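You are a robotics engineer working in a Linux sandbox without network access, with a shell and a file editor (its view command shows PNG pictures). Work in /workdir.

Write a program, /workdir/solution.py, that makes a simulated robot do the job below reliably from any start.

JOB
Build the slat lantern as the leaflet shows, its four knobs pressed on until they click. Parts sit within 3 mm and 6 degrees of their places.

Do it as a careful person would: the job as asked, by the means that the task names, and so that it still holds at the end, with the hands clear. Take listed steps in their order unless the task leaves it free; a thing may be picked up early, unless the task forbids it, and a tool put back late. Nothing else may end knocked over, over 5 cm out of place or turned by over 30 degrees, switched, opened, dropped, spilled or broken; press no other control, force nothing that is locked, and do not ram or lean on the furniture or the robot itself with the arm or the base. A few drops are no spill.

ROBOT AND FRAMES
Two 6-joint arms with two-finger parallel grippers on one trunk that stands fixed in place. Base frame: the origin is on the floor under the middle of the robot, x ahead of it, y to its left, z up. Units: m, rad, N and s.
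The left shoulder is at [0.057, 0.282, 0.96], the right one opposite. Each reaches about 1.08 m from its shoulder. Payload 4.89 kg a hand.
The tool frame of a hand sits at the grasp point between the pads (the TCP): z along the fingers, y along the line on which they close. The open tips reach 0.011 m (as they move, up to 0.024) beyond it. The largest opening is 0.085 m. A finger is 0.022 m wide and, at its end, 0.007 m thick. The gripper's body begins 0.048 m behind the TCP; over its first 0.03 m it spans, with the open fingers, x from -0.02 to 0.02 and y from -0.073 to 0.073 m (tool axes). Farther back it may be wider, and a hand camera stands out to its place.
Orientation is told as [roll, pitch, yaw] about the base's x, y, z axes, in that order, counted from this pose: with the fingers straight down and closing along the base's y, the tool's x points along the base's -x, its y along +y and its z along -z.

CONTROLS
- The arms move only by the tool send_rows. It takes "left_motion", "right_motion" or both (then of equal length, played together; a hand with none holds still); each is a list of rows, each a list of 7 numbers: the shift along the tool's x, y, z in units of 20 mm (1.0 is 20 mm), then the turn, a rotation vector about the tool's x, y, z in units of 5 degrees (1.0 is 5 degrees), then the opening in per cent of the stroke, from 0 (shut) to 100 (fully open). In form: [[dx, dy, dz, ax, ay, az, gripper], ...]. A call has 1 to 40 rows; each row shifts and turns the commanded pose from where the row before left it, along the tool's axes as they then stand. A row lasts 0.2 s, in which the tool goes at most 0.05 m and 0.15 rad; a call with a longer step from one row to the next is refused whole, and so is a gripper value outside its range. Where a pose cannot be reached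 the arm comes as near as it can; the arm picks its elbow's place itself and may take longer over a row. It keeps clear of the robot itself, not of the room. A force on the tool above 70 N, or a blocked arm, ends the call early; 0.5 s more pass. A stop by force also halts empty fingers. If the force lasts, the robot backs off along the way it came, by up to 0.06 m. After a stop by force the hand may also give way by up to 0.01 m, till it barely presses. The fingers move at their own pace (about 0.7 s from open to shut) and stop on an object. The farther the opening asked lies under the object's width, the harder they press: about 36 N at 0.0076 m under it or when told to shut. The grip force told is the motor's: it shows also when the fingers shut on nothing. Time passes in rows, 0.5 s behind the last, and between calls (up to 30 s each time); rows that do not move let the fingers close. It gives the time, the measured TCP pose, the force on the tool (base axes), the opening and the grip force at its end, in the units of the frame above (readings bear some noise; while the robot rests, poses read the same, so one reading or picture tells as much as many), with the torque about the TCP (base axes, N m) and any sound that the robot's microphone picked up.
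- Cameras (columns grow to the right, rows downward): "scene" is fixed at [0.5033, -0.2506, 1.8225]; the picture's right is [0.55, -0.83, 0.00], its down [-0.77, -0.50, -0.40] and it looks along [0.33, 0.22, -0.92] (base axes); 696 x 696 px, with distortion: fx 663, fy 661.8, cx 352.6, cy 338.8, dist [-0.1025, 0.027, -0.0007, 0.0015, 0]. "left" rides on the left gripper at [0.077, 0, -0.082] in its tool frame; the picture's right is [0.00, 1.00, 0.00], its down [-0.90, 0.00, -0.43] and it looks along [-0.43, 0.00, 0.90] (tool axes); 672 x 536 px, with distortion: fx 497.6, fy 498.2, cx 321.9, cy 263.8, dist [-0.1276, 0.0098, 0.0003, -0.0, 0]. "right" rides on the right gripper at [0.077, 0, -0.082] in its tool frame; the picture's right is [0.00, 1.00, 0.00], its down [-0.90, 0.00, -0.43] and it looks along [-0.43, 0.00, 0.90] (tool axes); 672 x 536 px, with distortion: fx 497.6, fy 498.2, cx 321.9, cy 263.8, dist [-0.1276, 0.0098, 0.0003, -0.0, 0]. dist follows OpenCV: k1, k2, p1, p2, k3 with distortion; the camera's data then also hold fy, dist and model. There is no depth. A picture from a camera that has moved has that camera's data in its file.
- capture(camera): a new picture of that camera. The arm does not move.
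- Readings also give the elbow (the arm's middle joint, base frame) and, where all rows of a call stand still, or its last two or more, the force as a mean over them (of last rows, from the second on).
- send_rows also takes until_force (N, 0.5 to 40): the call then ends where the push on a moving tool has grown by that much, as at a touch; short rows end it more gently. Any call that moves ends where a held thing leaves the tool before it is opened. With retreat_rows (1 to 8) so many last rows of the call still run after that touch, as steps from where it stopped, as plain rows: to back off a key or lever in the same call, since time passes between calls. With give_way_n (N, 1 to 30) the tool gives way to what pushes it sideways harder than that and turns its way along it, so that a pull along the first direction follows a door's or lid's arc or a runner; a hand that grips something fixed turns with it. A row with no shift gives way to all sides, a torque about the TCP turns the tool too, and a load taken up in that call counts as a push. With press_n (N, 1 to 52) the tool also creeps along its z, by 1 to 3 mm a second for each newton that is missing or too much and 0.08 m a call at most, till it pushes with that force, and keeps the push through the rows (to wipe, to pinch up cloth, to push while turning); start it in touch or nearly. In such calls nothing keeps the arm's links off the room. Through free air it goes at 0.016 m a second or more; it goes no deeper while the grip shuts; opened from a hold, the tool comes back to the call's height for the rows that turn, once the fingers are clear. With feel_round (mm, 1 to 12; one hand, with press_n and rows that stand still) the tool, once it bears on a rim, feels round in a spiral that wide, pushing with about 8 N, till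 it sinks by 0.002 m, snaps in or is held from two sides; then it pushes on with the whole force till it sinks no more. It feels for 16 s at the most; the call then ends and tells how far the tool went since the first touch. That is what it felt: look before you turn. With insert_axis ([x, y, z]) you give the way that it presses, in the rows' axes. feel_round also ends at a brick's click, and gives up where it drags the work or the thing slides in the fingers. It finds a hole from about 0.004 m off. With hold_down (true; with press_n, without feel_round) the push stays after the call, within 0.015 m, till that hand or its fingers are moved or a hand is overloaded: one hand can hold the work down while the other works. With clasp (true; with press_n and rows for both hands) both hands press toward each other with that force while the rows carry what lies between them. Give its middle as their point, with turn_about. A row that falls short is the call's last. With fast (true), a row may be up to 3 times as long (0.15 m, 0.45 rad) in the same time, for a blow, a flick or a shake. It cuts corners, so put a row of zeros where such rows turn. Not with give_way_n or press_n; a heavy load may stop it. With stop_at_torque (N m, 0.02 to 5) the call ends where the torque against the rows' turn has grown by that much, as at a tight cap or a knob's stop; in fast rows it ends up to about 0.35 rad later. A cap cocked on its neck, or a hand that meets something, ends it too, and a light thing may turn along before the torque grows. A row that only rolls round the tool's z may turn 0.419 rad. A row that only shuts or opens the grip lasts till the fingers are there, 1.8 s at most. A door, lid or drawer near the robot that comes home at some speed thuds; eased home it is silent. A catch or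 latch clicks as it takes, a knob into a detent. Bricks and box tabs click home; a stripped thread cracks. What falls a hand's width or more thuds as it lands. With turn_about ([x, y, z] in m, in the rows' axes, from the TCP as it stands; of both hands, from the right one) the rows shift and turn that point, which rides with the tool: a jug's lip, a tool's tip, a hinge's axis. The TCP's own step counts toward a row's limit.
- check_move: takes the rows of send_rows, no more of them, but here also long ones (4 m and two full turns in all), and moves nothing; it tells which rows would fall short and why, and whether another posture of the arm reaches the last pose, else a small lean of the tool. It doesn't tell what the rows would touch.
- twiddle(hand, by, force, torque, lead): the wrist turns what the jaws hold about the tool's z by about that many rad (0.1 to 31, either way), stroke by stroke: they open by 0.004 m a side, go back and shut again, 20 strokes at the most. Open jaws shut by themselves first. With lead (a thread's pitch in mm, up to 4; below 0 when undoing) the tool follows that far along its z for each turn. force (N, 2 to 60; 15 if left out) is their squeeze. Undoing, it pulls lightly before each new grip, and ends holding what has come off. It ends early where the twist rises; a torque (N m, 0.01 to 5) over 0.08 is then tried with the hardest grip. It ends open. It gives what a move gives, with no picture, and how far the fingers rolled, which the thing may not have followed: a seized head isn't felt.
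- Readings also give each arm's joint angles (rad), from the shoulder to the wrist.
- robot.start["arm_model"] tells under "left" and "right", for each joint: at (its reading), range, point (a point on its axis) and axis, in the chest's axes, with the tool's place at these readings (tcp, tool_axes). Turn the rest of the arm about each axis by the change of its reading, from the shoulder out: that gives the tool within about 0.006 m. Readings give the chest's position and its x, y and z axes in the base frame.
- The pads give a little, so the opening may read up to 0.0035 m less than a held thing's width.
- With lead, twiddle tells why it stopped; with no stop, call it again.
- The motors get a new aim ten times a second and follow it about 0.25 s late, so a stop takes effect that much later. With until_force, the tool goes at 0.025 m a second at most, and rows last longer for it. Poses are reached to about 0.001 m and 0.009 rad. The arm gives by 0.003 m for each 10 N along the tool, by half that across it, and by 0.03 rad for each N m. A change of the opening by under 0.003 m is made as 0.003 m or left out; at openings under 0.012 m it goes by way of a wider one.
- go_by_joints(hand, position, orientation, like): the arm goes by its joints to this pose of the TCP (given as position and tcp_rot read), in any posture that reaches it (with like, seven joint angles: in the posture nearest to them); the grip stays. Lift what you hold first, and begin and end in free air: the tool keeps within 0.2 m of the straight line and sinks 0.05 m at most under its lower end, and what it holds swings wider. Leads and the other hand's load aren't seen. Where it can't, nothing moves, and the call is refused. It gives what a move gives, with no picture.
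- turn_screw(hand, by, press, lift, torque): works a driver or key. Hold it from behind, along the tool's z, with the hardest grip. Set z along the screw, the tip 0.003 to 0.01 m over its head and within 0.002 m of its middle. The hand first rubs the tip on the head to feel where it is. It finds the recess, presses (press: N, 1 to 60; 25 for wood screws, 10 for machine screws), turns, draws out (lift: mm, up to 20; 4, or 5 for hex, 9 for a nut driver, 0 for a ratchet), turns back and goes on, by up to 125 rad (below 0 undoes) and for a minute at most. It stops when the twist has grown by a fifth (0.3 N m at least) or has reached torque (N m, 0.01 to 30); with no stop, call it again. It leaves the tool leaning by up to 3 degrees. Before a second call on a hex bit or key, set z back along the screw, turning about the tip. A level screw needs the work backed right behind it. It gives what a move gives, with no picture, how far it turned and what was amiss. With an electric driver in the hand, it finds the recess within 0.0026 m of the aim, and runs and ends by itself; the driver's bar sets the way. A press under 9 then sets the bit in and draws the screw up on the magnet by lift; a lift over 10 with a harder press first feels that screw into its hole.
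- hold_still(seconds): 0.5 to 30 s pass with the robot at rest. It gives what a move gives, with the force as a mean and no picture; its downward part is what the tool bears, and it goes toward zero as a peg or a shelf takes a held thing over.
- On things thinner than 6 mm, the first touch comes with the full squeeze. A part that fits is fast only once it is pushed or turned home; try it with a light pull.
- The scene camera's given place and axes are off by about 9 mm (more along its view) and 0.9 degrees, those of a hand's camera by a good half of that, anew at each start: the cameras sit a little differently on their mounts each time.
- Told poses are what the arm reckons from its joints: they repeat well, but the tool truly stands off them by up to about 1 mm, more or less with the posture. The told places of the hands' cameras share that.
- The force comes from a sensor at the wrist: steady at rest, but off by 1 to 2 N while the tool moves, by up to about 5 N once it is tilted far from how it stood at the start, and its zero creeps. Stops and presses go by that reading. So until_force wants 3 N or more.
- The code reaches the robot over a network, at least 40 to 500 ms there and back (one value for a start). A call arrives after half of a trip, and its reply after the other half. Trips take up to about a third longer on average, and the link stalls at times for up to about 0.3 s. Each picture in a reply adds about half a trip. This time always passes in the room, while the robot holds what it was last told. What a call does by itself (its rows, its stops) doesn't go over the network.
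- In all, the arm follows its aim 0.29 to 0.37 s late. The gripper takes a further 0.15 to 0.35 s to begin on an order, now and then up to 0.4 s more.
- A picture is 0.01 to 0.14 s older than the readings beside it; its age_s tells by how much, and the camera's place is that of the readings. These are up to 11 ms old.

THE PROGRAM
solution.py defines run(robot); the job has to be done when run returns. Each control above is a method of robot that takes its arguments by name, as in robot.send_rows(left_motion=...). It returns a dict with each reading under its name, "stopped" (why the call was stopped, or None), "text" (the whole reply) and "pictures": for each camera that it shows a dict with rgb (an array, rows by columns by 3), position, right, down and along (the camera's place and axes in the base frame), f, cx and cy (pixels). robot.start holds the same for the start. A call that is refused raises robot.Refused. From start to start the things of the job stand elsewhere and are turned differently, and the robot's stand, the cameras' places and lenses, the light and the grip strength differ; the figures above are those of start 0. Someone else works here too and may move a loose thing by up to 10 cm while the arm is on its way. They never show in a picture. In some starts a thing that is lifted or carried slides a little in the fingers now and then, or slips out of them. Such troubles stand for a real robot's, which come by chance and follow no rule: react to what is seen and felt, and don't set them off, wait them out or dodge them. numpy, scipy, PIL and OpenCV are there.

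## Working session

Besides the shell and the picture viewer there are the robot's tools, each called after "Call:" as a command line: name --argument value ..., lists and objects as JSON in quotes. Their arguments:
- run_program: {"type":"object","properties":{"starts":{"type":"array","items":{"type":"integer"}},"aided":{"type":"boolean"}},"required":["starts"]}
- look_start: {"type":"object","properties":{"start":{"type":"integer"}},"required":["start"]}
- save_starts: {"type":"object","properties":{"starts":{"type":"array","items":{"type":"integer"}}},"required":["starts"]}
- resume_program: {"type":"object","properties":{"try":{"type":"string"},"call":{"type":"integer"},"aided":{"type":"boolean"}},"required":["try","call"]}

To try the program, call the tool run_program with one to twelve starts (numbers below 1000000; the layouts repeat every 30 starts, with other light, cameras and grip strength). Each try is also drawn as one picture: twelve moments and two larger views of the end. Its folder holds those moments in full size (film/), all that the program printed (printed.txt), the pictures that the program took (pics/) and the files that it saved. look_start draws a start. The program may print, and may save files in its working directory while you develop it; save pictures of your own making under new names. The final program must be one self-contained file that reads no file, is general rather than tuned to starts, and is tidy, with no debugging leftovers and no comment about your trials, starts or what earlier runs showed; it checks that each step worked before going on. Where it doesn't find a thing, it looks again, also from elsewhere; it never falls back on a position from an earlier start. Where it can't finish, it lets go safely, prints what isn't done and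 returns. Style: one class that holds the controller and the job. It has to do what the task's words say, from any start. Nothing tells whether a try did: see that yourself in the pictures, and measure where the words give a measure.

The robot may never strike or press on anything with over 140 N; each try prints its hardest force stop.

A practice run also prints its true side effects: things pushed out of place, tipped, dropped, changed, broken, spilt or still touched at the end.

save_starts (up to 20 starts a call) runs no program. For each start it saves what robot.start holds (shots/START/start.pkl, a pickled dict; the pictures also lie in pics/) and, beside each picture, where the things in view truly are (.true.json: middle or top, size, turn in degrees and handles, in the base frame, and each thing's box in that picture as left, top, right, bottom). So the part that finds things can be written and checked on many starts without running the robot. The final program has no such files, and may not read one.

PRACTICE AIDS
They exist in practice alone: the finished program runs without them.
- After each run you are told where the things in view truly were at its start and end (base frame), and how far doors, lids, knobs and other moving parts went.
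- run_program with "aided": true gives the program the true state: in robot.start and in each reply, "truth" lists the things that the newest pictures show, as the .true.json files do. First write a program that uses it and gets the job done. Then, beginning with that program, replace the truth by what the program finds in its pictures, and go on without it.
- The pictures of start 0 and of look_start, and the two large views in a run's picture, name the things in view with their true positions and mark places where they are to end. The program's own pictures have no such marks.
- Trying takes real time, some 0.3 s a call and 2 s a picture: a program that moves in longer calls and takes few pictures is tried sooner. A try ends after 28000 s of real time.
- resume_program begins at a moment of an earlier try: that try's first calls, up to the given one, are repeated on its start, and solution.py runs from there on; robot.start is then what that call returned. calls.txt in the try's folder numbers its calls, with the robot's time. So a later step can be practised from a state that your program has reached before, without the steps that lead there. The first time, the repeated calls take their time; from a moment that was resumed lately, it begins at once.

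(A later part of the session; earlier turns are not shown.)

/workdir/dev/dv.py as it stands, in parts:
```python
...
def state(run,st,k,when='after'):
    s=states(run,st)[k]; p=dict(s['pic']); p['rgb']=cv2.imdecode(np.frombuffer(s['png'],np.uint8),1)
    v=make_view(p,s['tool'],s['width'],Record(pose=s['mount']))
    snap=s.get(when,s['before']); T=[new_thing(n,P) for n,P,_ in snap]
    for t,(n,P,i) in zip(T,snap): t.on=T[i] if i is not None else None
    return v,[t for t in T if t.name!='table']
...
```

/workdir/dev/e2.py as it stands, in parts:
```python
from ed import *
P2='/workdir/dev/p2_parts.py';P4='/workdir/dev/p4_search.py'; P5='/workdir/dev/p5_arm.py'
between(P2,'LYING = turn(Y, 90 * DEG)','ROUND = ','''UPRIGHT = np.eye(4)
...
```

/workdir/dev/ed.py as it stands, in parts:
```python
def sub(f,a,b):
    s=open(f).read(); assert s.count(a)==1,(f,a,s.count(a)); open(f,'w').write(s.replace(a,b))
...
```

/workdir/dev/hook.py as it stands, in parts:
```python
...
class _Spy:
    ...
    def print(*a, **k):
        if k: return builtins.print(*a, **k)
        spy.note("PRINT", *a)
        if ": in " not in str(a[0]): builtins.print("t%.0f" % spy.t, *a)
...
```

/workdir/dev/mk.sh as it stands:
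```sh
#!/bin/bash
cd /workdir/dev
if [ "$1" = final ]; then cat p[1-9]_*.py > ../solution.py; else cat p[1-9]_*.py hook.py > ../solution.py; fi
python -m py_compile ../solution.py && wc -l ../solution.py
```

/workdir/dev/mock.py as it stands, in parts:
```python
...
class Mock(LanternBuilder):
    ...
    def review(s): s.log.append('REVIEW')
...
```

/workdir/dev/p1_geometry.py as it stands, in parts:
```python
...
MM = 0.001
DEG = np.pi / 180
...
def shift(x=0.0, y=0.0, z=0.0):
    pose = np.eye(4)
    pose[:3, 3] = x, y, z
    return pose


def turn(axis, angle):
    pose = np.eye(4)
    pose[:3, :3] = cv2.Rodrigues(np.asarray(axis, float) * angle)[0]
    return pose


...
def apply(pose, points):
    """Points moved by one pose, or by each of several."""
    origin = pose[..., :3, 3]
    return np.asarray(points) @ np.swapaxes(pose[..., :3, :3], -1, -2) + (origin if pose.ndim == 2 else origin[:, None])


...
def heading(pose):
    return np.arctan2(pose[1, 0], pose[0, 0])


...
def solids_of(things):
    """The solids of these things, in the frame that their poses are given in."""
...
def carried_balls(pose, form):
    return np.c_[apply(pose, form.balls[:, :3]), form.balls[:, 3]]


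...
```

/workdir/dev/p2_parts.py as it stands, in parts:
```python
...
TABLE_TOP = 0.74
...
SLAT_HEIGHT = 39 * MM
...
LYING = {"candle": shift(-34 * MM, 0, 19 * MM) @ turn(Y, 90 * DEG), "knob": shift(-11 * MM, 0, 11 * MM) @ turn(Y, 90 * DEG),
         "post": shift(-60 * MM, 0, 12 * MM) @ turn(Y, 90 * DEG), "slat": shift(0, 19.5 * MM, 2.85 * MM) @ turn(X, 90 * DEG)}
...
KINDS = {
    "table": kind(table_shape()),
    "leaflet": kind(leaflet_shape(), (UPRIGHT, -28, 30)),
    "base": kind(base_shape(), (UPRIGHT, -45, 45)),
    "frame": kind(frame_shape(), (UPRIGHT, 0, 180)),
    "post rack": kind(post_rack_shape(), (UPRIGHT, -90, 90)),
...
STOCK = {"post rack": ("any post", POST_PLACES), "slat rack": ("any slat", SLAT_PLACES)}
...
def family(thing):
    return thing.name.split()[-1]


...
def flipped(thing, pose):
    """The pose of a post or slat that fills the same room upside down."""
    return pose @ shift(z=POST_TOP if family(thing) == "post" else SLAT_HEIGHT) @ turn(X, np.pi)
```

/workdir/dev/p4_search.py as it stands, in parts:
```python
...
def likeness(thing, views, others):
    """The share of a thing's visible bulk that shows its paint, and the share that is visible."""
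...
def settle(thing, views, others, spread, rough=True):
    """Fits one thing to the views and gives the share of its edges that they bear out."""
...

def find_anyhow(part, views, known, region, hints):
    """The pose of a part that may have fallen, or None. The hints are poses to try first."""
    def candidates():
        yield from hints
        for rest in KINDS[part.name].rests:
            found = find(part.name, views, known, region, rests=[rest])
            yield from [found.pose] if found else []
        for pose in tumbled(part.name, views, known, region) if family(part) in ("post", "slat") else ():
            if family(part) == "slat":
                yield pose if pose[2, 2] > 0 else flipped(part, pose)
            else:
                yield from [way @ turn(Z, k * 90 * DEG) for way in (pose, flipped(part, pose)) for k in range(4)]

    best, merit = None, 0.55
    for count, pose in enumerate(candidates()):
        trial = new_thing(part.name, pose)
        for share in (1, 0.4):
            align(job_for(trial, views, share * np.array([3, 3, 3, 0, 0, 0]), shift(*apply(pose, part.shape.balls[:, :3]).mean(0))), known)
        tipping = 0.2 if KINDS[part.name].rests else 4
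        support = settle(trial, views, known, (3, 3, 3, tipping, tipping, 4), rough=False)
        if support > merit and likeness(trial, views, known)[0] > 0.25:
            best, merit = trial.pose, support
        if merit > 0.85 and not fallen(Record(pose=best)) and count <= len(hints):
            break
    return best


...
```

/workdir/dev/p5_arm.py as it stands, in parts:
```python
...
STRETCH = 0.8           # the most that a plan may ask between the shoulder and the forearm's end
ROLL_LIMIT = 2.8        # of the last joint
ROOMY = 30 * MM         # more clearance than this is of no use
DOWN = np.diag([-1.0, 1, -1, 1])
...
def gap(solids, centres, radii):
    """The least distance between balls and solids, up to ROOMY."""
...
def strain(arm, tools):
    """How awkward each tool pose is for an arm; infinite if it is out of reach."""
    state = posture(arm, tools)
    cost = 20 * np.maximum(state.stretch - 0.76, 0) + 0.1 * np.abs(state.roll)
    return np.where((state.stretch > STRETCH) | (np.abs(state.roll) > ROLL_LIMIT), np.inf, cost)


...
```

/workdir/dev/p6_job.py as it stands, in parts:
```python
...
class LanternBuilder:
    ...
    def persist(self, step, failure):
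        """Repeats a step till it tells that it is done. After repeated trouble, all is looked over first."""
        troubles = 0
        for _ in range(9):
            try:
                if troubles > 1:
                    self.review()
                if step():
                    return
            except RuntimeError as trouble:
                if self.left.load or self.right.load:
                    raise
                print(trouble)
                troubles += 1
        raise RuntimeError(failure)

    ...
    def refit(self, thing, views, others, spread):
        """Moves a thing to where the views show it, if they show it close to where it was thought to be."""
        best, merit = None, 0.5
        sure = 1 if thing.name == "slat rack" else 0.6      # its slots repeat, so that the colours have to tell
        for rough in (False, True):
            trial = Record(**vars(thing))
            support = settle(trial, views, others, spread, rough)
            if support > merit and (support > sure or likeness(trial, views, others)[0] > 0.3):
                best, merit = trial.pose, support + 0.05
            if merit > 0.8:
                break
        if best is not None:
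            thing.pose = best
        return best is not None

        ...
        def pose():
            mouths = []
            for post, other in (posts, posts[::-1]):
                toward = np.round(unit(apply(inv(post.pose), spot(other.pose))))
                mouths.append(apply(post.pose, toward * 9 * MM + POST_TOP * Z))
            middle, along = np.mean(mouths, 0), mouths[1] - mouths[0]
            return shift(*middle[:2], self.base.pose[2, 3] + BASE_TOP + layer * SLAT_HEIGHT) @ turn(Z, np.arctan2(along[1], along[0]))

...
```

```bash
cd /workdir/dev && sed -n 421,800p p6_job.py; cat hook.py scen.py tr.sh ed.py
```

```text
        lift, pose = self.depth_of(part) + HOVER, part.pose
        arm.load, arm.pinch, arm.grip, part.on = part, way.grip, inv(pose @ way.start) @ arm.tool, None
        self.glide(arm, raised(arm.tool, lift), 0.006)
        seen = self.fit_load(arm, [focused(self.look(arm), part)], SLIPS[:1], 0.47)
        if seen and norm(spot(arm.grip) - spot(way.grip.pose)) < 5 * MM and angle_between(arm.grip, way.grip.pose) < 5 * DEG:
            return True
        self.glide(arm, raised(arm.tool, -lift), 0.003, TOUCH)
        self.let_go(arm, pose, None)
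        self.slipped = True
        raise RuntimeError(f"the {part.name} has slid in the fingers")

    def let_go(self, arm, pose, support):
        part, arm.load = arm.load, None
        part.pose, part.on = pose, support
        self.set_opening(arm, arm.pinch.opening)
        self.back_off(arm)

    def check_seat(self, place, view):
        """Fits what a seat is in. Tells whether that is still there."""
        seen = not place.on or self.refresh(place.on, [view])
        for guide in place.guides if seen else ():
            self.refine(guide, [view])
        return seen

    def put(self, way):
        """Carries the held part to its seat, feels its way in, and lets go."""
        arm, place, part = way.arm, way.seat, way.arm.load
        entry, mouth = self.entry(part, place), place.depth + 3 * MM

        def tool_at(height, offset=(0, 0)):
            return shift(*offset, height) @ place.pose() @ way.way @ arm.grip

        self.travel(arm, tool_at(entry))
        for offset in SEARCH:
            view = self.look(arm)
            self.check_load(arm, view)
            if not self.check_seat(place, view):
                self.seek(arm, place.on)
                self.travel(arm, tool_at(entry))
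                continue
            self.steer(arm, tool_at(entry, offset), spot(inv(arm.grip)))
            if not self.glide(arm, tool_at(mouth, offset), 0.004, TOUCH):
                self.check_seat(place, self.look(arm))
                self.steer(arm, tool_at(mouth, offset), spot(inv(arm.grip)))
                if self.lower(arm, place):
                    break
            self.glide(arm, raised(arm.tool, tool_at(entry)[2, 3] - arm.tool[2, 3]), 0.004)
        else:
            raise RuntimeError(f"the {part.name} won't go into {place.title}")
        self.let_go(arm, place.pose() @ way.way, place.on)

    def lower(self, arm, place):
        """Lowers the held part from just over its seat's mouth, as far as the hand has room. Tells whether it went in."""
        def height():
            return arm.load.pose[2, 3] - place.pose()[2, 3]

        def meets(level, step):
            return height() - level > MM and self.glide(arm, raised(arm.tool, level - height()), step, TOUCH)

        end = -3 * MM
        if place.fall:
            ends = np.arange(place.fall, end, -2 * MM)
            free = clearance(arm, [raised(arm.tool, e - height()) for e in ends], hand_balls(arm, arm.pinch.opening), self.obstacles(arm.load)) > 3.5 * MM
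            end = ends[max(0, free.cumprod().sum() - 1)]
        if not meets(max(place.depth - 5 * MM, end), 0.002):
            if meets(max(end, 4 * MM), 0.005):
                meets(max(end, 4 * MM), 0.004)
            meets(end, 0.002)
        return height() < max(end, 0) + np.clip(0.35 * place.depth, 2.2 * MM, 8 * MM)

    def carry(self, part, seats):
        """One go at bringing a part to one of these seats; if it goes wrong, the part is put back. Tells whether it got there."""
        way = self.plan(part, seats)
        if way is None:
            self.bring_nearer(part)
            return False
        back = Record(arm=way.arm, seat=self.seat_under(part), way=way.start)
        self.slipped = False
        try:
            if not self.take(way, part):
                return False
            self.put(way)
        except RuntimeError as trouble:
            if way.arm.load:
                self.put(back)
            if not self.slipped:
                raise
            print(trouble)
        else:
            if self.sits(way.arm, part):
                return True
        return self.locate(way.arm, part, [back, way]) is way

    def seat_under(self, part):
        """The place where a part stands, as a seat."""
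        support = part.on or Record(pose=UPRIGHT)
        place = inv(support.pose) @ part.pose
        return seat("its old place", lambda: support.pose @ place, self.depth_of(part), part.on)

    def sits(self, arm, part):
        """Looks, from up to three sides, whether a part stands where it was put."""
        group = self.group_of(part)
        top = max(apply(thing.pose, thing.shape.balls[:, :3])[:, 2].max() for thing in group)
        share = 0.3 if part.on is self.base and part.name != "knob" else 0.8
        point = np.r_[(1 - share) * spot(group[0].pose)[:2] + share * spot(part.pose)[:2], top - 0.02]
        views = []
        for aside in (0, 60, -60):
            views.append(self.peer(arm, point, 0.1, aside * DEG))
            seen, trial = self.refresh(part, views), Record(**vars(part))
            if part.on:
                seen = self.refit(trial, views, self.without(part), (1.5, 1.5, 2, 1, 1, 2))
            if seen and norm((spot(trial.pose) - spot(part.pose)) * (1, 1, 0.6)) < 2.5 * MM:
                for thing in group:
                    if thing is part or family(thing) == "post":
                        self.refine(thing, views)
                return True
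        return False

    def stand_up(self, part):
        """Takes a fallen part one step on: upright, a slat onto its end in a slot, or else to lie more handily."""
        quarters = [turn(Z, k * 90 * DEG) for k in range(4 if family(part) == "post" else 1)]
        stands = [self.spare_places(part) if part.name in ROUND else self.rack_places(part, quarters)]
        if family(part) == "slat":
            stands.append(self.rack_places(part, [ON_END]))
        seats = next((seats for seats in stands if self.plan(part, seats)), None)
        pose, limit = part.pose, np.inf
        for yaw in () if seats else range(0, 360, 45):
            rest = turn(Z, yaw * DEG) @ LYING[family(part)]
            for place in self.spare_places(part, rest=rest)[:2]:
                choice = [seat(place.title, (place.pose() @ quarter).copy, 0) for quarter in quarters]
                first, part.pose = self.plan(part, choice), place.pose()
                second, part.pose = first and self.plan(part, stands[-1]), pose
                if second and first.cost + second.cost < limit:
                    seats, limit = choice, first.cost + second.cost
        if not seats:
            raise RuntimeError(f"the fallen {part.name} can't be taken up")
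        if self.carry(part, seats) and family(part) == "post" and part.on:
            self.read_grooves(self.right, [part])

    def bring(self, part, seats):
        """Brings a part to one of the seats that seats() gives."""
        self.persist(lambda: self.stand_up(part) if fallen(part) else self.carry(part, seats()), f"the {part.name} could not be placed")

    # ------------------------------------------------------------ making room

    def set_aside(self, part, keep_off=()):
        if not self.plan(part, self.spare_places(part, keep_off)):
            raise RuntimeError(f"the {part.name} is out of reach")
        self.bring(part, lambda: self.spare_places(part, keep_off))

    def bring_nearer(self, part):
        """Makes a part easier to get at: draws its rack nearer, or puts it down at a better place."""
        if not part.on:
            return self.set_aside(part)
        rack = part.on
        offset = self.rack_offset(rack) if rack.name in STOCK else np.zeros(3)
        if norm(offset) < 0.012:
            raise RuntimeError(f"the {part.name} is out of reach")
        self.drawn[rack.name] = self.drawn[rack.name] + offset
        self.slide(rack, offset)

    def rack_offset(self, rack):
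        """The slide that brings all in a rack within reach of the arm on its side."""
        arm = self.left if rack.name == "slat rack" else self.right
        tools = np.array([raised(thing.pose @ GRIPS[family(thing)][0].pose, 0.03) for thing in self.group_of(rack)[1:]])
        return self.best_offset(rack, lambda offset: posture(arm, shift(*offset) @ tools).stretch.max() - 0.01)

    def best_offset(self, root, stretch, keep_off=()):
        """The shortest free slide of a base or rack that keeps stretch(offset) easy."""
        group = self.group_of(root)
        solids = solids_of([thing for thing in self.without(*group) if thing.name not in ROUND] + list(keep_off))
        balls = carried_balls(root.pose, root.shape)
        rim = apply(inv(self.table.pose), balls[:, :3])[:, 0] - balls[:, 3]
        offsets = np.array(list(itertools.product(np.arange(-0.25, 0.001, 0.01), np.arange(-0.12, 0.121, 0.01), [0])))
        offsets = offsets[offsets[:, 0] + rim.min() > min(rim.min(), 0.005) - 1e-4]
        costs = np.array([norm(offset) + 10 * max(0, stretch(offset) - 0.775) for offset in offsets])
        least = min(gap(solids, balls[:, :3], balls[:, 3]) - MM, 8 * MM)
        best, limit = np.zeros(3), np.inf
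        for cost, offset in sorted(zip(costs, offsets), key=lambda entry: entry[0]):
            if cost >= limit:
                break
            gaps = [gap(solids, balls[:, :3] + share * offset, balls[:, 3]) for share in (1, 0.75, 0.5, 0.25)]
            cost += 2 * (ROOMY - gaps[0])
            if min(gaps) > least and cost < limit:
                best, limit = offset, cost
        return best

    def slide(self, root, offset, keep_off=()):
        """Slides the base or a rack over the table, after clearing its way."""
        goal = spot(root.pose) + offset
        if norm(offset) < 0.012:
            return
        swept = trail(root, offset)
        for thing in self.without():
            balls = carried_balls(thing.pose, thing.shape)
            if thing.name in ROUND and not thing.on and gap(solids_of(swept), balls[:, :3], balls[:, 3]) < 12 * MM:
                self.set_aside(thing, [*swept, *keep_off])
        self.persist(lambda: self.shove(root, goal), f"the {root.name} won't slide")

    def shove(self, root, goal):
        """One go at sliding the base by its recess, or a rack by a grip. Tells whether it is at the goal."""
        handle, way = self.handle_for(root, (goal - spot(root.pose)) * (1, 1, 0))
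        arm = way.arm
        if not self.reach_for(arm, handle, way.grip, way.start):
            return False
        offset = (goal - spot(root.pose)) * (1, 1, 0)
        play = unit(offset) * (16 if root is self.base else 1) * MM
        try:
            if root is self.base:
                self.glide(arm, raised(arm.tool, -4 * MM), 0.001, TOUCH)
                self.glide(arm, raised(arm.tool, 0.5 * MM))
            else:
                self.shut_on(arm, handle, way.grip)
            before = spot(arm.tool)
            self.glide(arm, shift(*offset + play) @ arm.tool, 0.005, force=25)
            self.shift_group(self.group_of(root), shift(*(spot(arm.tool) - before - play) * (1, 1, 0)) @ root.pose)
            self.glide(arm, shift(*-play / 2) @ arm.tool, 0.005)
        finally:
            self.set_opening(arm, way.grip.opening)
            self.back_off(arm)
        if not self.refresh(root, [self.peer(arm, spot(handle.pose), 0.2)]):
            self.seek(arm, root)
        return norm((goal - spot(root.pose))[:2]) < 0.015

    def handle_for(self, root, offset):
        """What to hold for a slide, and how."""
        group = self.group_of(root)
        best, limit = None, np.inf
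        for handle in group[1:] if root.name == "slat rack" else group:
            floor = solids_of([self.table])
            solids = solids_of(self.without(handle, root))
            poses = same_poses(handle, handle.pose)
            for grip, arm in itertools.product(GRIPS[family(handle)], self.arms):
                ends = shift(*offset * 1.1) @ poses @ grip.pose
                fits = np.isfinite(strain(arm, ends))
                fits[fits] = clearance(arm, ends[fits], hand_balls(arm, grip.opening), self.obstacles(*group)) > 8 * MM if fits.any() else []
                start = fits.any() and easiest(arm, handle, grip, poses[fits], 0, floor, solids, limit - grip.cost)
                if start:
                    limit = grip.cost + start[0]
                    best = handle, Record(arm=arm, grip=grip, start=inv(handle.pose) @ poses[fits][start[1]])
        if best is None:
            raise RuntimeError(f"the {root.name} is out of reach")
        return best

    def make_room(self):
        """Slides the base to where both arms reach over it, and fetches the knobs that the lantern would hide."""
        corners = np.array([self.base.pose @ shift(*corner * MM, 0.18) @ DOWN for corner in SOCKETS])
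        sides = np.array([self.base.pose @ turn(Z, k * 90 * DEG) @ shift(55 * MM, 0, 0.22) @ DOWN for k in range(4)])
        rack, = self.named("slat rack")
        lane = trail(rack, self.rack_offset(rack))
        offset = self.best_offset(self.base, lambda offset: max(posture(self.right, shift(*offset) @ corners).stretch.max(),
                                                                posture(self.left, shift(*offset) @ sides).stretch.max()), lane)
        lantern = Record(name="lantern", shape=shape([box((-75, 75), (-75, 75), (0, 210))], ball=0.04), pose=shift(*offset) @ self.base.pose, on=None)
        self.slide(self.base, offset, [lantern, *lane])
        lantern.pose = self.base.pose
        for knob in self.named("knob"):
            present, self.things = self.things, [lantern, *[thing for thing in self.things if not thing.on]]
            later = self.plan(knob, self.spare_places(knob))
            self.things = present
            if not (later and later.cost < 2.5) and self.plan(knob, self.spare_places(knob)):
                self.set_aside(knob, [lantern, *lane])

    # ------------------------------------------------------------ the steps of the leaflet

    def post_seats(self, quarter=0):
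        """The sockets: back left, back right, front left, front right. The door is on the base's -x side."""
        def socket(title, x, y, yaw):
            place = turn(Z, quarter * 90 * DEG) @ shift(x * MM, y * MM, BASE_TOP) @ turn(Z, yaw * DEG)
            return seat(f"the {title} socket", lambda: self.base.pose @ place, TENON, self.base)

        return [socket("back left", 55, 55, 180), socket("back right", 55, -55, 90),
                socket("front left", -55, 55, 0), socket("front right", -55, -55, 0)]

    def choose_door(self):
        """Chooses the door's side and each post's socket so that all are easy to reach; gives the posts by socket."""
        pairs = [sorted(self.named(name), key=lambda post: post.pose[0, 3]) for name in ("corner post", "door post")]
        choices = []
        for quarter in range(4):
            seats = self.post_seats(quarter)
            total, order = 0.2 * -np.cos(heading(self.base.pose) + quarter * 90 * DEG), []
            for pair, sockets in zip(pairs, (seats[:2], seats[2:])):
                costs = np.array([[getattr(self.plan(post, [socket]), "cost", 10) for post in pair] for socket in sockets])
                crossed = np.trace(costs[::-1]) < np.trace(costs)
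                total += min(np.trace(costs), np.trace(costs[::-1]))
                order += pair[::-1] if crossed else pair
            choices.append((total, quarter, order))
        _, quarter, posts = min(choices)
        self.base.pose = self.base.pose @ turn(Z, quarter * 90 * DEG)
        return posts

    def slat_seat(self, title, posts, layer):
        def pose():
            mouths = []
            for post, other in (posts, posts[::-1]):
                toward = np.round(unit(apply(inv(post.pose), spot(other.pose))))
                mouths.append(apply(post.pose, toward * 9 * MM + POST_TOP * Z))
            middle, along = np.mean(mouths, 0), mouths[1] - mouths[0]
            return shift(*middle[:2], self.base.pose[2, 3] + BASE_TOP + layer * SLAT_HEIGHT) @ turn(Z, np.arctan2(along[1], along[0]))

        return seat(f"the {title} grooves", pose, POST_TOP - layer * SLAT_HEIGHT, self.base, posts, fall=0.024 if layer == 0 else 0)

    def install(self, part, place):
        self.bring(part, lambda: [place])
        self.left_to_do.remove(part.name)
        print(f"{part.name}: in {place.title}")

    def put_back(self, rack):
        """Slides a rack back by as much as it was drawn."""
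        offset, self.drawn[rack.name] = self.drawn[rack.name], np.zeros(3)
        self.slide(rack, -offset)

    def press(self, knob, place):
        """Presses a knob with the shut fingers, harder and harder. Tells whether it has clicked."""
        grips = [pinch(0, 0, 24, tilt) for tilt in TILTS[:3]]
        poses = same_poses(knob, knob.pose)
        ways = [(way[0] + grip.cost, inv(knob.pose) @ poses[way[1]] @ grip.pose, arm) for grip in grips for arm in self.arms
                if (way := easiest(arm, knob, grip, poses, HOVER, *self.surroundings(knob, None)))]
        if not ways:
            raise RuntimeError("the knob is out of reach")
        _, touch, arm = min(ways, key=lambda way: way[0])
        arm.opening = 0
        self.travel(arm, raised(knob.pose @ touch, 0.03))
        views = [self.look(arm)]
        if not self.refresh(knob, views):
            self.seek(arm, self.base)
            return False
        self.refit(knob, views, self.without(knob), (1, 1, 4, 0.5, 0.5, 0))
        self.steer(arm, raised(knob.pose @ touch, 0.014), np.zeros(3))
        if self.glide(arm, raised(arm.tool, -0.024), 0.002, TOUCH):
            for force in (12, 22, 32, 42, 52):
                if not self.clicked:
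                    self.send(arm, [arm.tool] * 6, press_n=force)
        self.back_off(arm)
        if not (self.clicked or self.sits(arm, knob) or self.locate(arm, knob, [Record(seat=place, way=UPRIGHT)])):
            self.bring(knob, lambda: [place])
        return self.clicked

    def build(self):
        self.survey()
        self.make_room()
        base, dish, candle, frame, post_rack, slat_rack = (self.named(name)[0] for name in ("base", "dish", "candle", "frame", *STOCK))
        self.install(dish, seat("the recess", lambda: raised(base.pose, BASE_TOP - RECESS_DEPTH), RECESS_DEPTH, base))
        self.install(candle, seat("the dish", lambda: moved_to(base.pose, spot(dish.pose) + DISH_FLOOR * Z), 16 * MM, base, [dish]))
        posts = self.choose_door()
        for post, socket in sorted(zip(posts, self.post_seats()), key=lambda pair: (pair[0].name, pair[0].pose[0, 3])):
            self.install(post, socket)
        self.put_back(post_rack)
        for layer, paint in enumerate(LAYERS):
            slats = sorted(self.named(f"{paint} slat"), key=lambda slat: -slat.pose[0, 3])
            for slat, title, (a, b) in zip(slats, ("left", "back", "right"), ((2, 0), (0, 1), (3, 1))):
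                if len(self.group_of(slat_rack)) == 2:
                    self.put_back(slat_rack)
                self.install(slat, self.slat_seat(title, (posts[a], posts[b]), layer))
        self.install(frame, seat("its place over the pins", lambda: base.pose @ shift(z=BASE_TOP + POST_TOP) @ turn(Z, 90 * DEG), PIN, base))
        for knob, hole in zip(self.named("knob"), SOCKETS):
            place = seat("its place on a pin", lambda: frame.pose @ shift(*hole * MM, FRAME_TOP), PIN - FRAME_TOP, base, [frame])
            self.clicked = False
            self.install(knob, place)
            self.persist(lambda: self.press(knob, place), "the knob doesn't click")
            self.left_to_do.remove("knob's click")

    def clear(self, arm):
        """Sets down what a hand still holds, and takes the arm back."""
        if arm.load:
            self.glide(arm, raised(arm.tool, TABLE_TOP - arm.tool[2, 3]), 0.005, TOUCH)
            self.let_go(arm, arm.load.pose, None)
        self.travel(arm, arm.rest)

    def work(self):
        for step in (self.build, lambda: self.clear(self.left), lambda: self.clear(self.right)):
            try:
                step()
            except Exception as trouble:
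                print(f"Stopped: {trouble}")
        print("Not done: " + ", ".join(self.left_to_do) if self.left_to_do else "The lantern is built.")


def run(robot):
    LanternBuilder(robot).work()


# ================================================================ DEV HOOK
import pickle, time, traceback, sys
class _Spy:
    def __init__(s, robot):
        s.r = robot; s.start = robot.start; s.Refused = robot.Refused; s.n = 0; s.t = 0; s.f = open("trace.txt", "w"); s.npic = 0; s.b = None; s.states = []; s.moves = []
    def note(s, *a):
        print(*a, file=s.f, flush=True)
    def __getattr__(s, name):
        fn = getattr(s.r, name)
        def call(**kw):
            s.n += 1
            stack = "/".join(f.name for f in traceback.extract_stack()[:-1] if f.name not in ("run", "work", "build", "send", "<module>", "persist", "<lambda>", "<listcomp>", "g") and "solution" in f.filename)
            try:
                rep = fn(**kw)
            except Exception as e:
                s.note(s.n, name, stack, "EXC", repr(e)[:300]); raise
            if name == "capture":
                s.npic += 1
                b = s.b; arm = b.left if kw["camera"] == "left" else b.right if kw["camera"] == "right" else b.left
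                p = rep["pictures"][kw["camera"]]
                s.states.append(dict(n=s.n, stack=stack, cam=kw["camera"], tool=arm.tool.copy(), width=arm.width, mount=arm.mount.pose.copy(),
                                     pic={k: v for k, v in p.items() if k != "rgb"}, png=cv2.imencode(".png", p["rgb"])[1].tobytes(), before=s.snap()))
                s.note(s.n, "LOOK#%d" % (len(s.states) - 1), kw["camera"], stack)
            else:
                h = "left" if "left_motion" in kw or kw.get("hand") == "left" else "right"
                rows = kw.get(h + "_motion", [])
                s.t = rep["t"]
                s.moves.append((s.n, stack, h, getattr(s.b, h).tool.copy(), kw, {k: v for k, v in rep.items() if k != "pictures"}))
                extra = {k: v for k, v in kw.items() if "motion" not in k}
                s.note(s.n, "t%.0f" % rep["t"], h[0].upper(), stack, "rows", len(rows), extra or "", "p", np.round(np.array(rep[h + "_position"]) * 1e3, 1).tolist(),
                       "F", np.round(rep[h + "_contact_force"], 1).tolist(), "w %.1f" % (rep[h + "_grip_width"] * 1e3), ("TOUCH" if "as much as was asked" in rep["stopped"] else rep["stopped"]) if rep["stopped"] else "",
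                       {k: v for k, v in rep.items() if not k.startswith(("left_", "right_", "chest")) and k not in ("t", "text", "pictures", "stopped", "truth") and "allow" not in k} or "")
                if "press_n" in kw or rep["stopped"] and "until_force" not in kw: s.note("    TEXT", repr(rep["text"][:400]), repr(rep["text"][-300:]))
            return rep
        return call
    def snap(s):
        b = s.b
        return [(t.name, t.pose.copy(), next((i for i, o in enumerate(b.things) if o is t.on), None)) for t in b.things] + ([("table", b.table.pose, None)] if b.table else [])
def run(robot):
    global fit, print
    spy = _Spy(robot)
    b = spy.b = LanternBuilder(spy)
    fit0 = fit
    import builtins
    def print(*a, **k):
        if k: return builtins.print(*a, **k)
        spy.note("PRINT", *a)
        if ": in " not in str(a[0]): builtins.print("t%.0f" % spy.t, *a)
    def wrap(name, show):
        f = getattr(b, name)
        def g(*a, **k):
            th = next((x for x in a if hasattr(x, "shape") and hasattr(x, "name")), None) or getattr(a[0], "load", None)
            p0 = th.pose.copy(); _LAST.clear()
            try:
                return f(*a, **k)
            finally:
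                d = twist_of(inv(shift(*spot(p0))) @ th.pose @ inv(p0) @ shift(*spot(p0)))
                spy.note("    ", name, th.name, "d", np.round(d[:3] * 1e3, 2).tolist(), np.round(d[3:] / DEG, 2).tolist(), "sup", " ".join(_LAST))
                if spy.states: spy.states[-1]["after"] = spy.snap()
        setattr(b, name, g)
    _LAST = []
    fa0 = find_anyhow
    def fa(part, *a):
        p = fa0(part, *a); spy.note("     FOUND", part.name, None if p is None else (np.round(spot(p) * 1e3, 1).tolist(), "z", np.round(p[:3, 2], 2).tolist(), "x", np.round(p[:3, 0], 2).tolist()), max(_LAST[-60:] or [""])); return p
    globals()["find_anyhow"] = fa
    take0 = b.take
    def take(way, part):
        t = part.pose @ way.start @ way.grip.pose; e = way.seat.pose() @ way.way @ way.grip.pose
        spy.note("     TAKE", part.name, way.arm.name, "w%.0f" % (way.grip.width * 1e3), "tilt %.0f->%.0f" % (lean(t) / DEG, lean(e) / DEG), way.seat.title, "cost %.1f" % way.cost); return take0(way, part)
    b.take = take
    def fit(*a, **k):
        out = fit0(*a, **k); _LAST.append("%.2f/%d" % (out[0].support, out[0].seen)); return out
    wrap("refit", 1); wrap("fit_load", 1)
    if "scenario" in globals(): scenario(b, spy)
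    build0 = b.build
    def build():
        try: build0()
        except Exception:
            spy.note(traceback.format_exc()[-600:]); print("CRASH", [f.name for f in traceback.extract_tb(sys.exc_info()[2])][-6:])
            for c in ("left", "right"): spy.capture(camera=c)
            raise
    b.build = build
    try:
        b.work()
    except Exception:
        try:
            for c in ("left", "right"): spy.capture(camera=c)
            robot.capture(camera="scene")
        except Exception as e: spy.note(repr(e))
        spy.note(traceback.format_exc()[-400:]); print("CRASH", [f.name for f in traceback.extract_tb(sys.exc_info()[2])][-6:], repr(sys.exc_info()[1]))
    finally:
        if spy.states: spy.states[-1]["after"] = spy.snap()
        pickle.dump(spy.states, open("states.pkl", "wb")); pickle.dump(spy.moves, open("moves.pkl", "wb"))
        builtins.print("end t%.0f calls %d pics %d cpu %.0f" % (spy.t, spy.n, spy.npic, time.process_time()))


def scenario(b, spy):
    take0 = b.take; todo = []
    rng = np.random.default_rng(int(abs(b.left.tool[0, 3]) * 1e5))
    def take(way, part):
        ok = take0(way, part)
        if ok and todo and todo[0] is part:
            todo.pop(); arm = way.arm
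            a = rng.uniform(0, 7); d = np.array([np.cos(a), np.sin(a), 0])
            tip = {"knob": 60, "candle": 35}.get(part.name, 6) * DEG
            goal = shift(*spot(arm.tool) + 0.005 * d + 0.03 * Z) @ turn(Y, -tip if tip > .2 else 0) @ turn(d, tip if tip < .2 else 0) @ moved_to(arm.tool, (0, 0, 0))
            b.glide(arm, raised(arm.tool, 0.06 if tip > .2 else 0.03)); b.glide(arm, raised(goal, 0.015 if tip > .2 else 0))
            for g in (70, 0): spy.send_rows(**{arm.name + "_motion": [[0, 0, 0, 0, 0, 0, g]]})
            print("DROPPED", part.name)
        return ok
    b.take = take
    def build():
        b.survey()
        for name in SC:
            part = min(b.named(name), key=lambda t: t.pose[0, 3])
            try:
                todo[:] = [part]
                home = b.seat_under(part)
                b.bring(part, lambda: b.spare_places(part) if name in ROUND else [home])
                print("OK", name)
            except RuntimeError as e:
                print("FAILED", name, e)
                for arm in b.arms: b.clear(arm)
    b.build = build
SC = ["red slat", "knob", "corner post", "candle", "teal slat", "door post"]
#!/bin/bash
# tr.sh run start [from [to]]  : compact trace
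f=$(printf "/workdir/runs/%03d_start%d/trace.txt" $1 $2)
awk -v a=${3:-0} -v b=${4:-99999} '{ if ($1+0>0) n=$1+0; if (n>=a && n<=b) print }' $f | sed -e 's/{"[a-z]* joints allow[^}]*}//' -e 's/stopped in row.*as much as.*/TOUCH/' -e "s/{'until_force': \([0-9.]*\)}/uf\1/" -e 's/install\/bring\/carry\///' -e 's/, /,/g' -e 's/  */ /g' -e 's/\/glide//' -e 's/\/look//' -e 's/ rows / r/' | cut -c1-${W:-170}
def sub(f,a,b):
    s=open(f).read(); assert s.count(a)==1,(f,a,s.count(a)); open(f,'w').write(s.replace(a,b))
def between(f,a,b,new):
    s=open(f).read(); assert s.count(a)==1,(f,a,s.count(a)); i=s.index(a); j=s.index(b,i+1); open(f,'w').write(s[:i]+new+s[j:])
J='/workdir/dev/p6_job.py'
```

```bash
cd /workdir/dev && cat > e3.py <<'EOF'
from ed import *
S='/workdir/dev/p4_search.py'; A='/workdir/dev/p5_arm.py'
sub(J,'''        """Repeats a step till it tells that it is done. After repeated trouble, all is looked over first."""
        troubles = 0
        for _ in range(9):
            try:
                if troubles > 1:
                    self.review()
                if step():
                    return
            except RuntimeError as trouble:
                if self.left.load or self.right.load:
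                    raise
                print(trouble)
                troubles += 1
''','''        """Repeats a step till it tells that it is done. After repeated trouble, all is looked over first."""
        troubles = []
        for _ in range(9):
            try:
                if len(troubles) > 1:
                    self.review()
                if step():
                    return
            except RuntimeError as trouble:
                troubles.append(str(trouble))
                if self.left.load or self.right.load or troubles.count(str(trouble)) > 3:
                    raise
                print(trouble)
''')
sub(J,'''        for rough in (False, True):
            trial = Record(**vars(thing))
            support = settle(trial, views, others, spread, rough)
''','''        for scale in (0, 1, 2.2) if thing.name in ("base", *STOCK) else (0, 1):
            trial = Record(**vars(thing))
            support = settle(trial, views, others, np.multiply(spread, max(scale, 1)), rough=scale > 0)
''')
sub(J,'''            if merit > 0.8:
                break
        if best is not None:
            thing.pose = best
''','''            if merit > (0.68 if scale else 0.8):
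                break
        if best is not None:
            thing.pose = best
''')
sub(S,'''            if family(part) == "slat":
                yield pose if pose[2, 2] > 0 else flipped(part, pose)
            else:
''','''            if family(part) == "slat":
                yield from [laid_flat(pose)] if abs(pose[2, 1]) > 0.8 else []
                yield pose if pose[2, 2] > 0 else flipped(part, pose)
            else:
''')
sub(S,'''        tipping = 0.2 if KINDS[part.name].rests else 4
        support = settle(trial, views, known, (3, 3, 3, tipping, tipping, 4), rough=False)
        if support > merit and likeness(trial, views, known)[0] > 0.25:
            best, merit = trial.pose, support
''','''        flat = KINDS[part.name].rests or abs(pose[2, 1]) > 0.9999
        tipping = 0.2 if flat else 4
        support = settle(trial, views, known, (3, 3, 3, tipping, tipping, 4), rough=False) + 0.05 * bool(flat)
        balls = carried_balls(trial.pose, part.shape)
        borne = min(gap(solids_of(known), balls[:, :3], balls[:, 3]), (balls[:, 2] - balls[:, 3]).min() - TABLE_TOP) < 6 * MM
        if support > merit and borne and likeness(trial, views, known)[0] > 0.25:
            best, merit = trial.pose, support
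''')
sub(S,'''def find_anyhow(part''','''def laid_flat(pose):
    """The level pose closest to that of a slat that lies nearly flat."""
    return shift(*apply(pose, SLAT_HEIGHT / 2 * Z) - 2.85 * MM * Z) @ turn(Z, heading(pose)) @ LYING["slat"]


def find_anyhow(part''')
sub(A,'''    return np.where((state.stretch > STRETCH) | (np.abs(state.roll) > ROLL_LIMIT), np.inf, cost)''',
'''    within = (state.stretch <= STRETCH) & (np.abs(state.roll) <= ROLL_LIMIT) & (-tools[:, 2, 2] > np.cos(TILT_LIMIT))
    return np.where(within, cost, np.inf)''')
sub(A,'''ROOMY = 30''','''TILT_LIMIT = 63 * DEG   # of the tool, from straight down
ROOMY = 30''')
EOF
python e3.py && ./mk.sh && cat mock.py | head -70 && time OMP_NUM_THREADS=1 python mock.py 2>&1 | tail -35
```

```text
2034 ../solution.py
from dv import *
import traceback,io,contextlib
import dv; dv.focused=lambda v,p:v
LY=pickle.load(open('layouts.pkl','rb'))
class Mock(LanternBuilder):
    def __init__(s,st):
        s.st=st; s.rows=0; s.log=[]; s.minc=1
        r={}
        for h,y in(('left',.36),('right',-.36)): r.update({h+'_position':[.54,y,1.12],h+'_tcp_rot':[0,0,0],h+'_grip_width':.085,h+'_contact_force':[0,0,0]})
        LanternBuilder.__init__(s,Record(start=r))
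        for a,m in zip(s.arms,LY[st][1]): a.mount.pose=m
    def survey(s):
        K=[new_thing(*k) for k in LY[s.st][0]]; s.table=K[0]; s.things=K[1:]; s.base,=s.named('base')
        for f in('post','slat'):
            for t in K:
                if family(t)==f: t.on=s.named(f+' rack')[0]
        P=sorted([t for t in K if family(t)=='post'],key=lambda t:t.pose[0,3])
        for p,a in zip(P,(0,90,-90,-90)): p.pose=moved_to(p.on.pose@turn(Z,a*DEG),spot(p.pose))
    def send(s,arm,tools,**o):
        T=np.array(tools); s.rows+=len(T)+4
        P=[arm.tool,*T]
        for a,b in zip(P,P[1:]): assert norm(spot(a)-spot(b))<0.0499 and angle_between(a,b)<0.1499,(norm(spot(a)-spot(b)),angle_between(a,b))
        st=posture(arm,T); assert st.stretch.max()<0.8085 and abs(st.roll).max()<2.95,(st.stretch.max(),st.roll)
        arm.tool=screw(twist_of(T[-1]))
        arm.width=arm.opening if not arm.load else GRIPS[family(arm.load)][0].width
        if arm.load: arm.load.pose=arm.tool@inv(arm.grip)
        s.clicked=s.clicked or 'press_n' in o
        return o.get('until_force') and arm.opening==0 and not arm.load and arm.tool[2,3]>.9
    def shut_on(s,arm,part,grip): arm.opening=0; arm.width=grip.width
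    def look(s,arm): s.rows+=1
    def read_grooves(s,*a): pass
    def review(s): s.log.append('REVIEW')
    def refit(s,*a): return True
    def fit_load(s,*a): return True
    def take(s,way,part):
        s.log.append('%s%s%d%s'%(part.name[0]+family(part)[0],way.arm.name[0].upper(),way.grip.cost*40,'(%.1f)'%way.cost if way.cost>2.2 else '')+('*' if way.seat.on is None else '')); return LanternBuilder.take(s,way,part)
    def slide(s,root,offset,*a):
        if norm(offset)>0.012: s.log.append('[%s %d %d]'%(root.name[:4],*offset[:2]*1e3))
        return LanternBuilder.slide(s,root,offset,*a)
def one(st):
    m=Mock(st); t0=time.time(); err=''
    try:
        with contextlib.redirect_stdout(io.StringIO()): m.build()
    except Exception as e:
        err='FAIL '+repr(e)+str([f.name for f in traceback.extract_tb(e.__traceback__)][2:])
    short=[l for l in m.log if not(l[-2:] in('L0','R0'))]
    return '%d: %ds cpu %ds %s %s'%(st,m.rows*.2,time.time()-t0,' '.join(short),err),topmap([m.table]+m.things,str(st),300)
if __name__=='__main__':
    from multiprocessing import Pool
    ims=[]
    with Pool(2) as p:
        for s,im in p.imap(one,[int(a) for a in sys.argv[1:]] or range(30)): print(s,flush=True); ims.append(im)
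    mosaic(ims,5,'../tmp/a.png')
0: 745s cpu 9s [base -69 9] dpR10 ysL10 tsL10 kkR30 
1: 791s cpu 11s [base -39 -10] dpR10 rsL10(2.7) [slat -49 29] [slat 49 -29] kkR10 kkR10 kkR30 
2: 864s cpu 12s [base -169 39] ddR10 dpR10 [slat -79 9] [slat -39 0] ysL10 [slat 119 -9] tsR10 kkR10 kkR20 
3: 800s cpu 10s [base -199 -20] kkR0* ddR20 dpR10 ysL10 kkR10 
4: 870s cpu 12s [base -109 -10] ddR0* ccL30 cpR10 dpR20 [slat -69 19] [slat 69 -19] kkR20 kkR10 
5: 865s cpu 11s [base -149 19] kkL0* [slat -39 9] ysL10 [slat 39 -9] kkL10 
6: 776s cpu 10s [base -179 19] ccR0* ddR10 dpR10 ysL10 
7: 877s cpu 11s [base -189 29] kkR0* dpR10 rsL10(2.4) [slat -39 29] ysL10 [slat 39 -29] kkR20 
8: 756s cpu 9s [base -109 -60] ddL40 cpR10 dpR20 kkR10 kkR30 
9: 848s cpu 10s [base -49 29] ccL40 cpR10 [post -79 -30] dpR10 [post 79 30] [slat -39 19] [slat 39 -19] kkR10 kkR10 
10: 790s cpu 9s [base -59 29] ccR20 [slat -29 19] [slat 29 -19] kkR10 kkR20 kkR20 
11: 867s cpu 10s [base -69 -50] kkR0* cpR10 [post -69 -20] dpR10 [post 69 20] [slat -69 9] [slat 69 -9] kkR10 kkR30 kkR10 
12: 771s cpu 10s [base -39 9] ddR10 dpR10 
13: 824s cpu 9s [base -109 9] dpR10 rsL10(2.5) [slat -29 69] ysR10 [slat 29 -69] kkR20 kkR20 
14: 818s cpu 9s [base -109 -10] dpR10 [slat -89 29] [slat 89 -29] ffL20 kkR10 
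15: 787s cpu 9s [base -59 49] cpR10 dpR20 ysL10 ysL10 
16: 747s cpu 8s [base -119 -50] kkR10* ddR40 dpR10 kkR40 
17: 836s cpu 8s [base -139 -40] ddR0* cpR20 dpR20 [slat -19 9] ysL10 tsL10 [slat 19 -9] kkR10 kkR10 kkR30 
18: 864s cpu 9s [base -109 -70] kkR0* ddR40 cpR10 dpR20 [slat -19 19] [slat 19 -19] kkR30 
19: 828s cpu 8s [base -99 -40] kkR0* cpR10 dpR20 rsL10(2.6) [slat -59 0] [slat 59 0] kkR10 kkR10 
20: 834s cpu 9s [base -219 19] ddL0* kkR0* cpR10 dpR20 kkR10 
21: 828s cpu 8s [base -99 -10] ddR0* ccR20 [slat -49 9] [slat 49 -9] kkR20 kkR10 
22: 829s cpu 10s [base -69 -10] kkR0* ccR20 dpR10 [slat -69 9] [slat 69 -9] kkR20 kkR10 
23: 767s cpu 8s [base -69 29] dpR10 ysL10 
24: 810s cpu 9s [base -39 9] ddR20 cpR10 dpR10 [slat -89 29] ysL10 [slat 89 -29] kkR20 
25: 866s cpu 9s [base -199 29] ddR0* ccR20 dpR10 [slat -69 29] ysL10 [slat 69 -29] kkR20 
26: 814s cpu 9s [base -129 -90] ddR0* ccR0* dpR10 kkL30 kkR10 kkR20 
27: 783s cpu 8s [base -139 -20] ddR0* ccR30 dpR10 ysL10 kkL40 kkR10 
28: 831s cpu 9s [base -69 49] ccR30 dpR10 [slat -89 39] ysL10 [slat 89 -39] 
29: 802s cpu 9s [base -109 9] kkL0* ddR10 cpR10 dpR10 ysL10 
real	2m28.857s
user	4m51.563s
sys	0m3.061s
```

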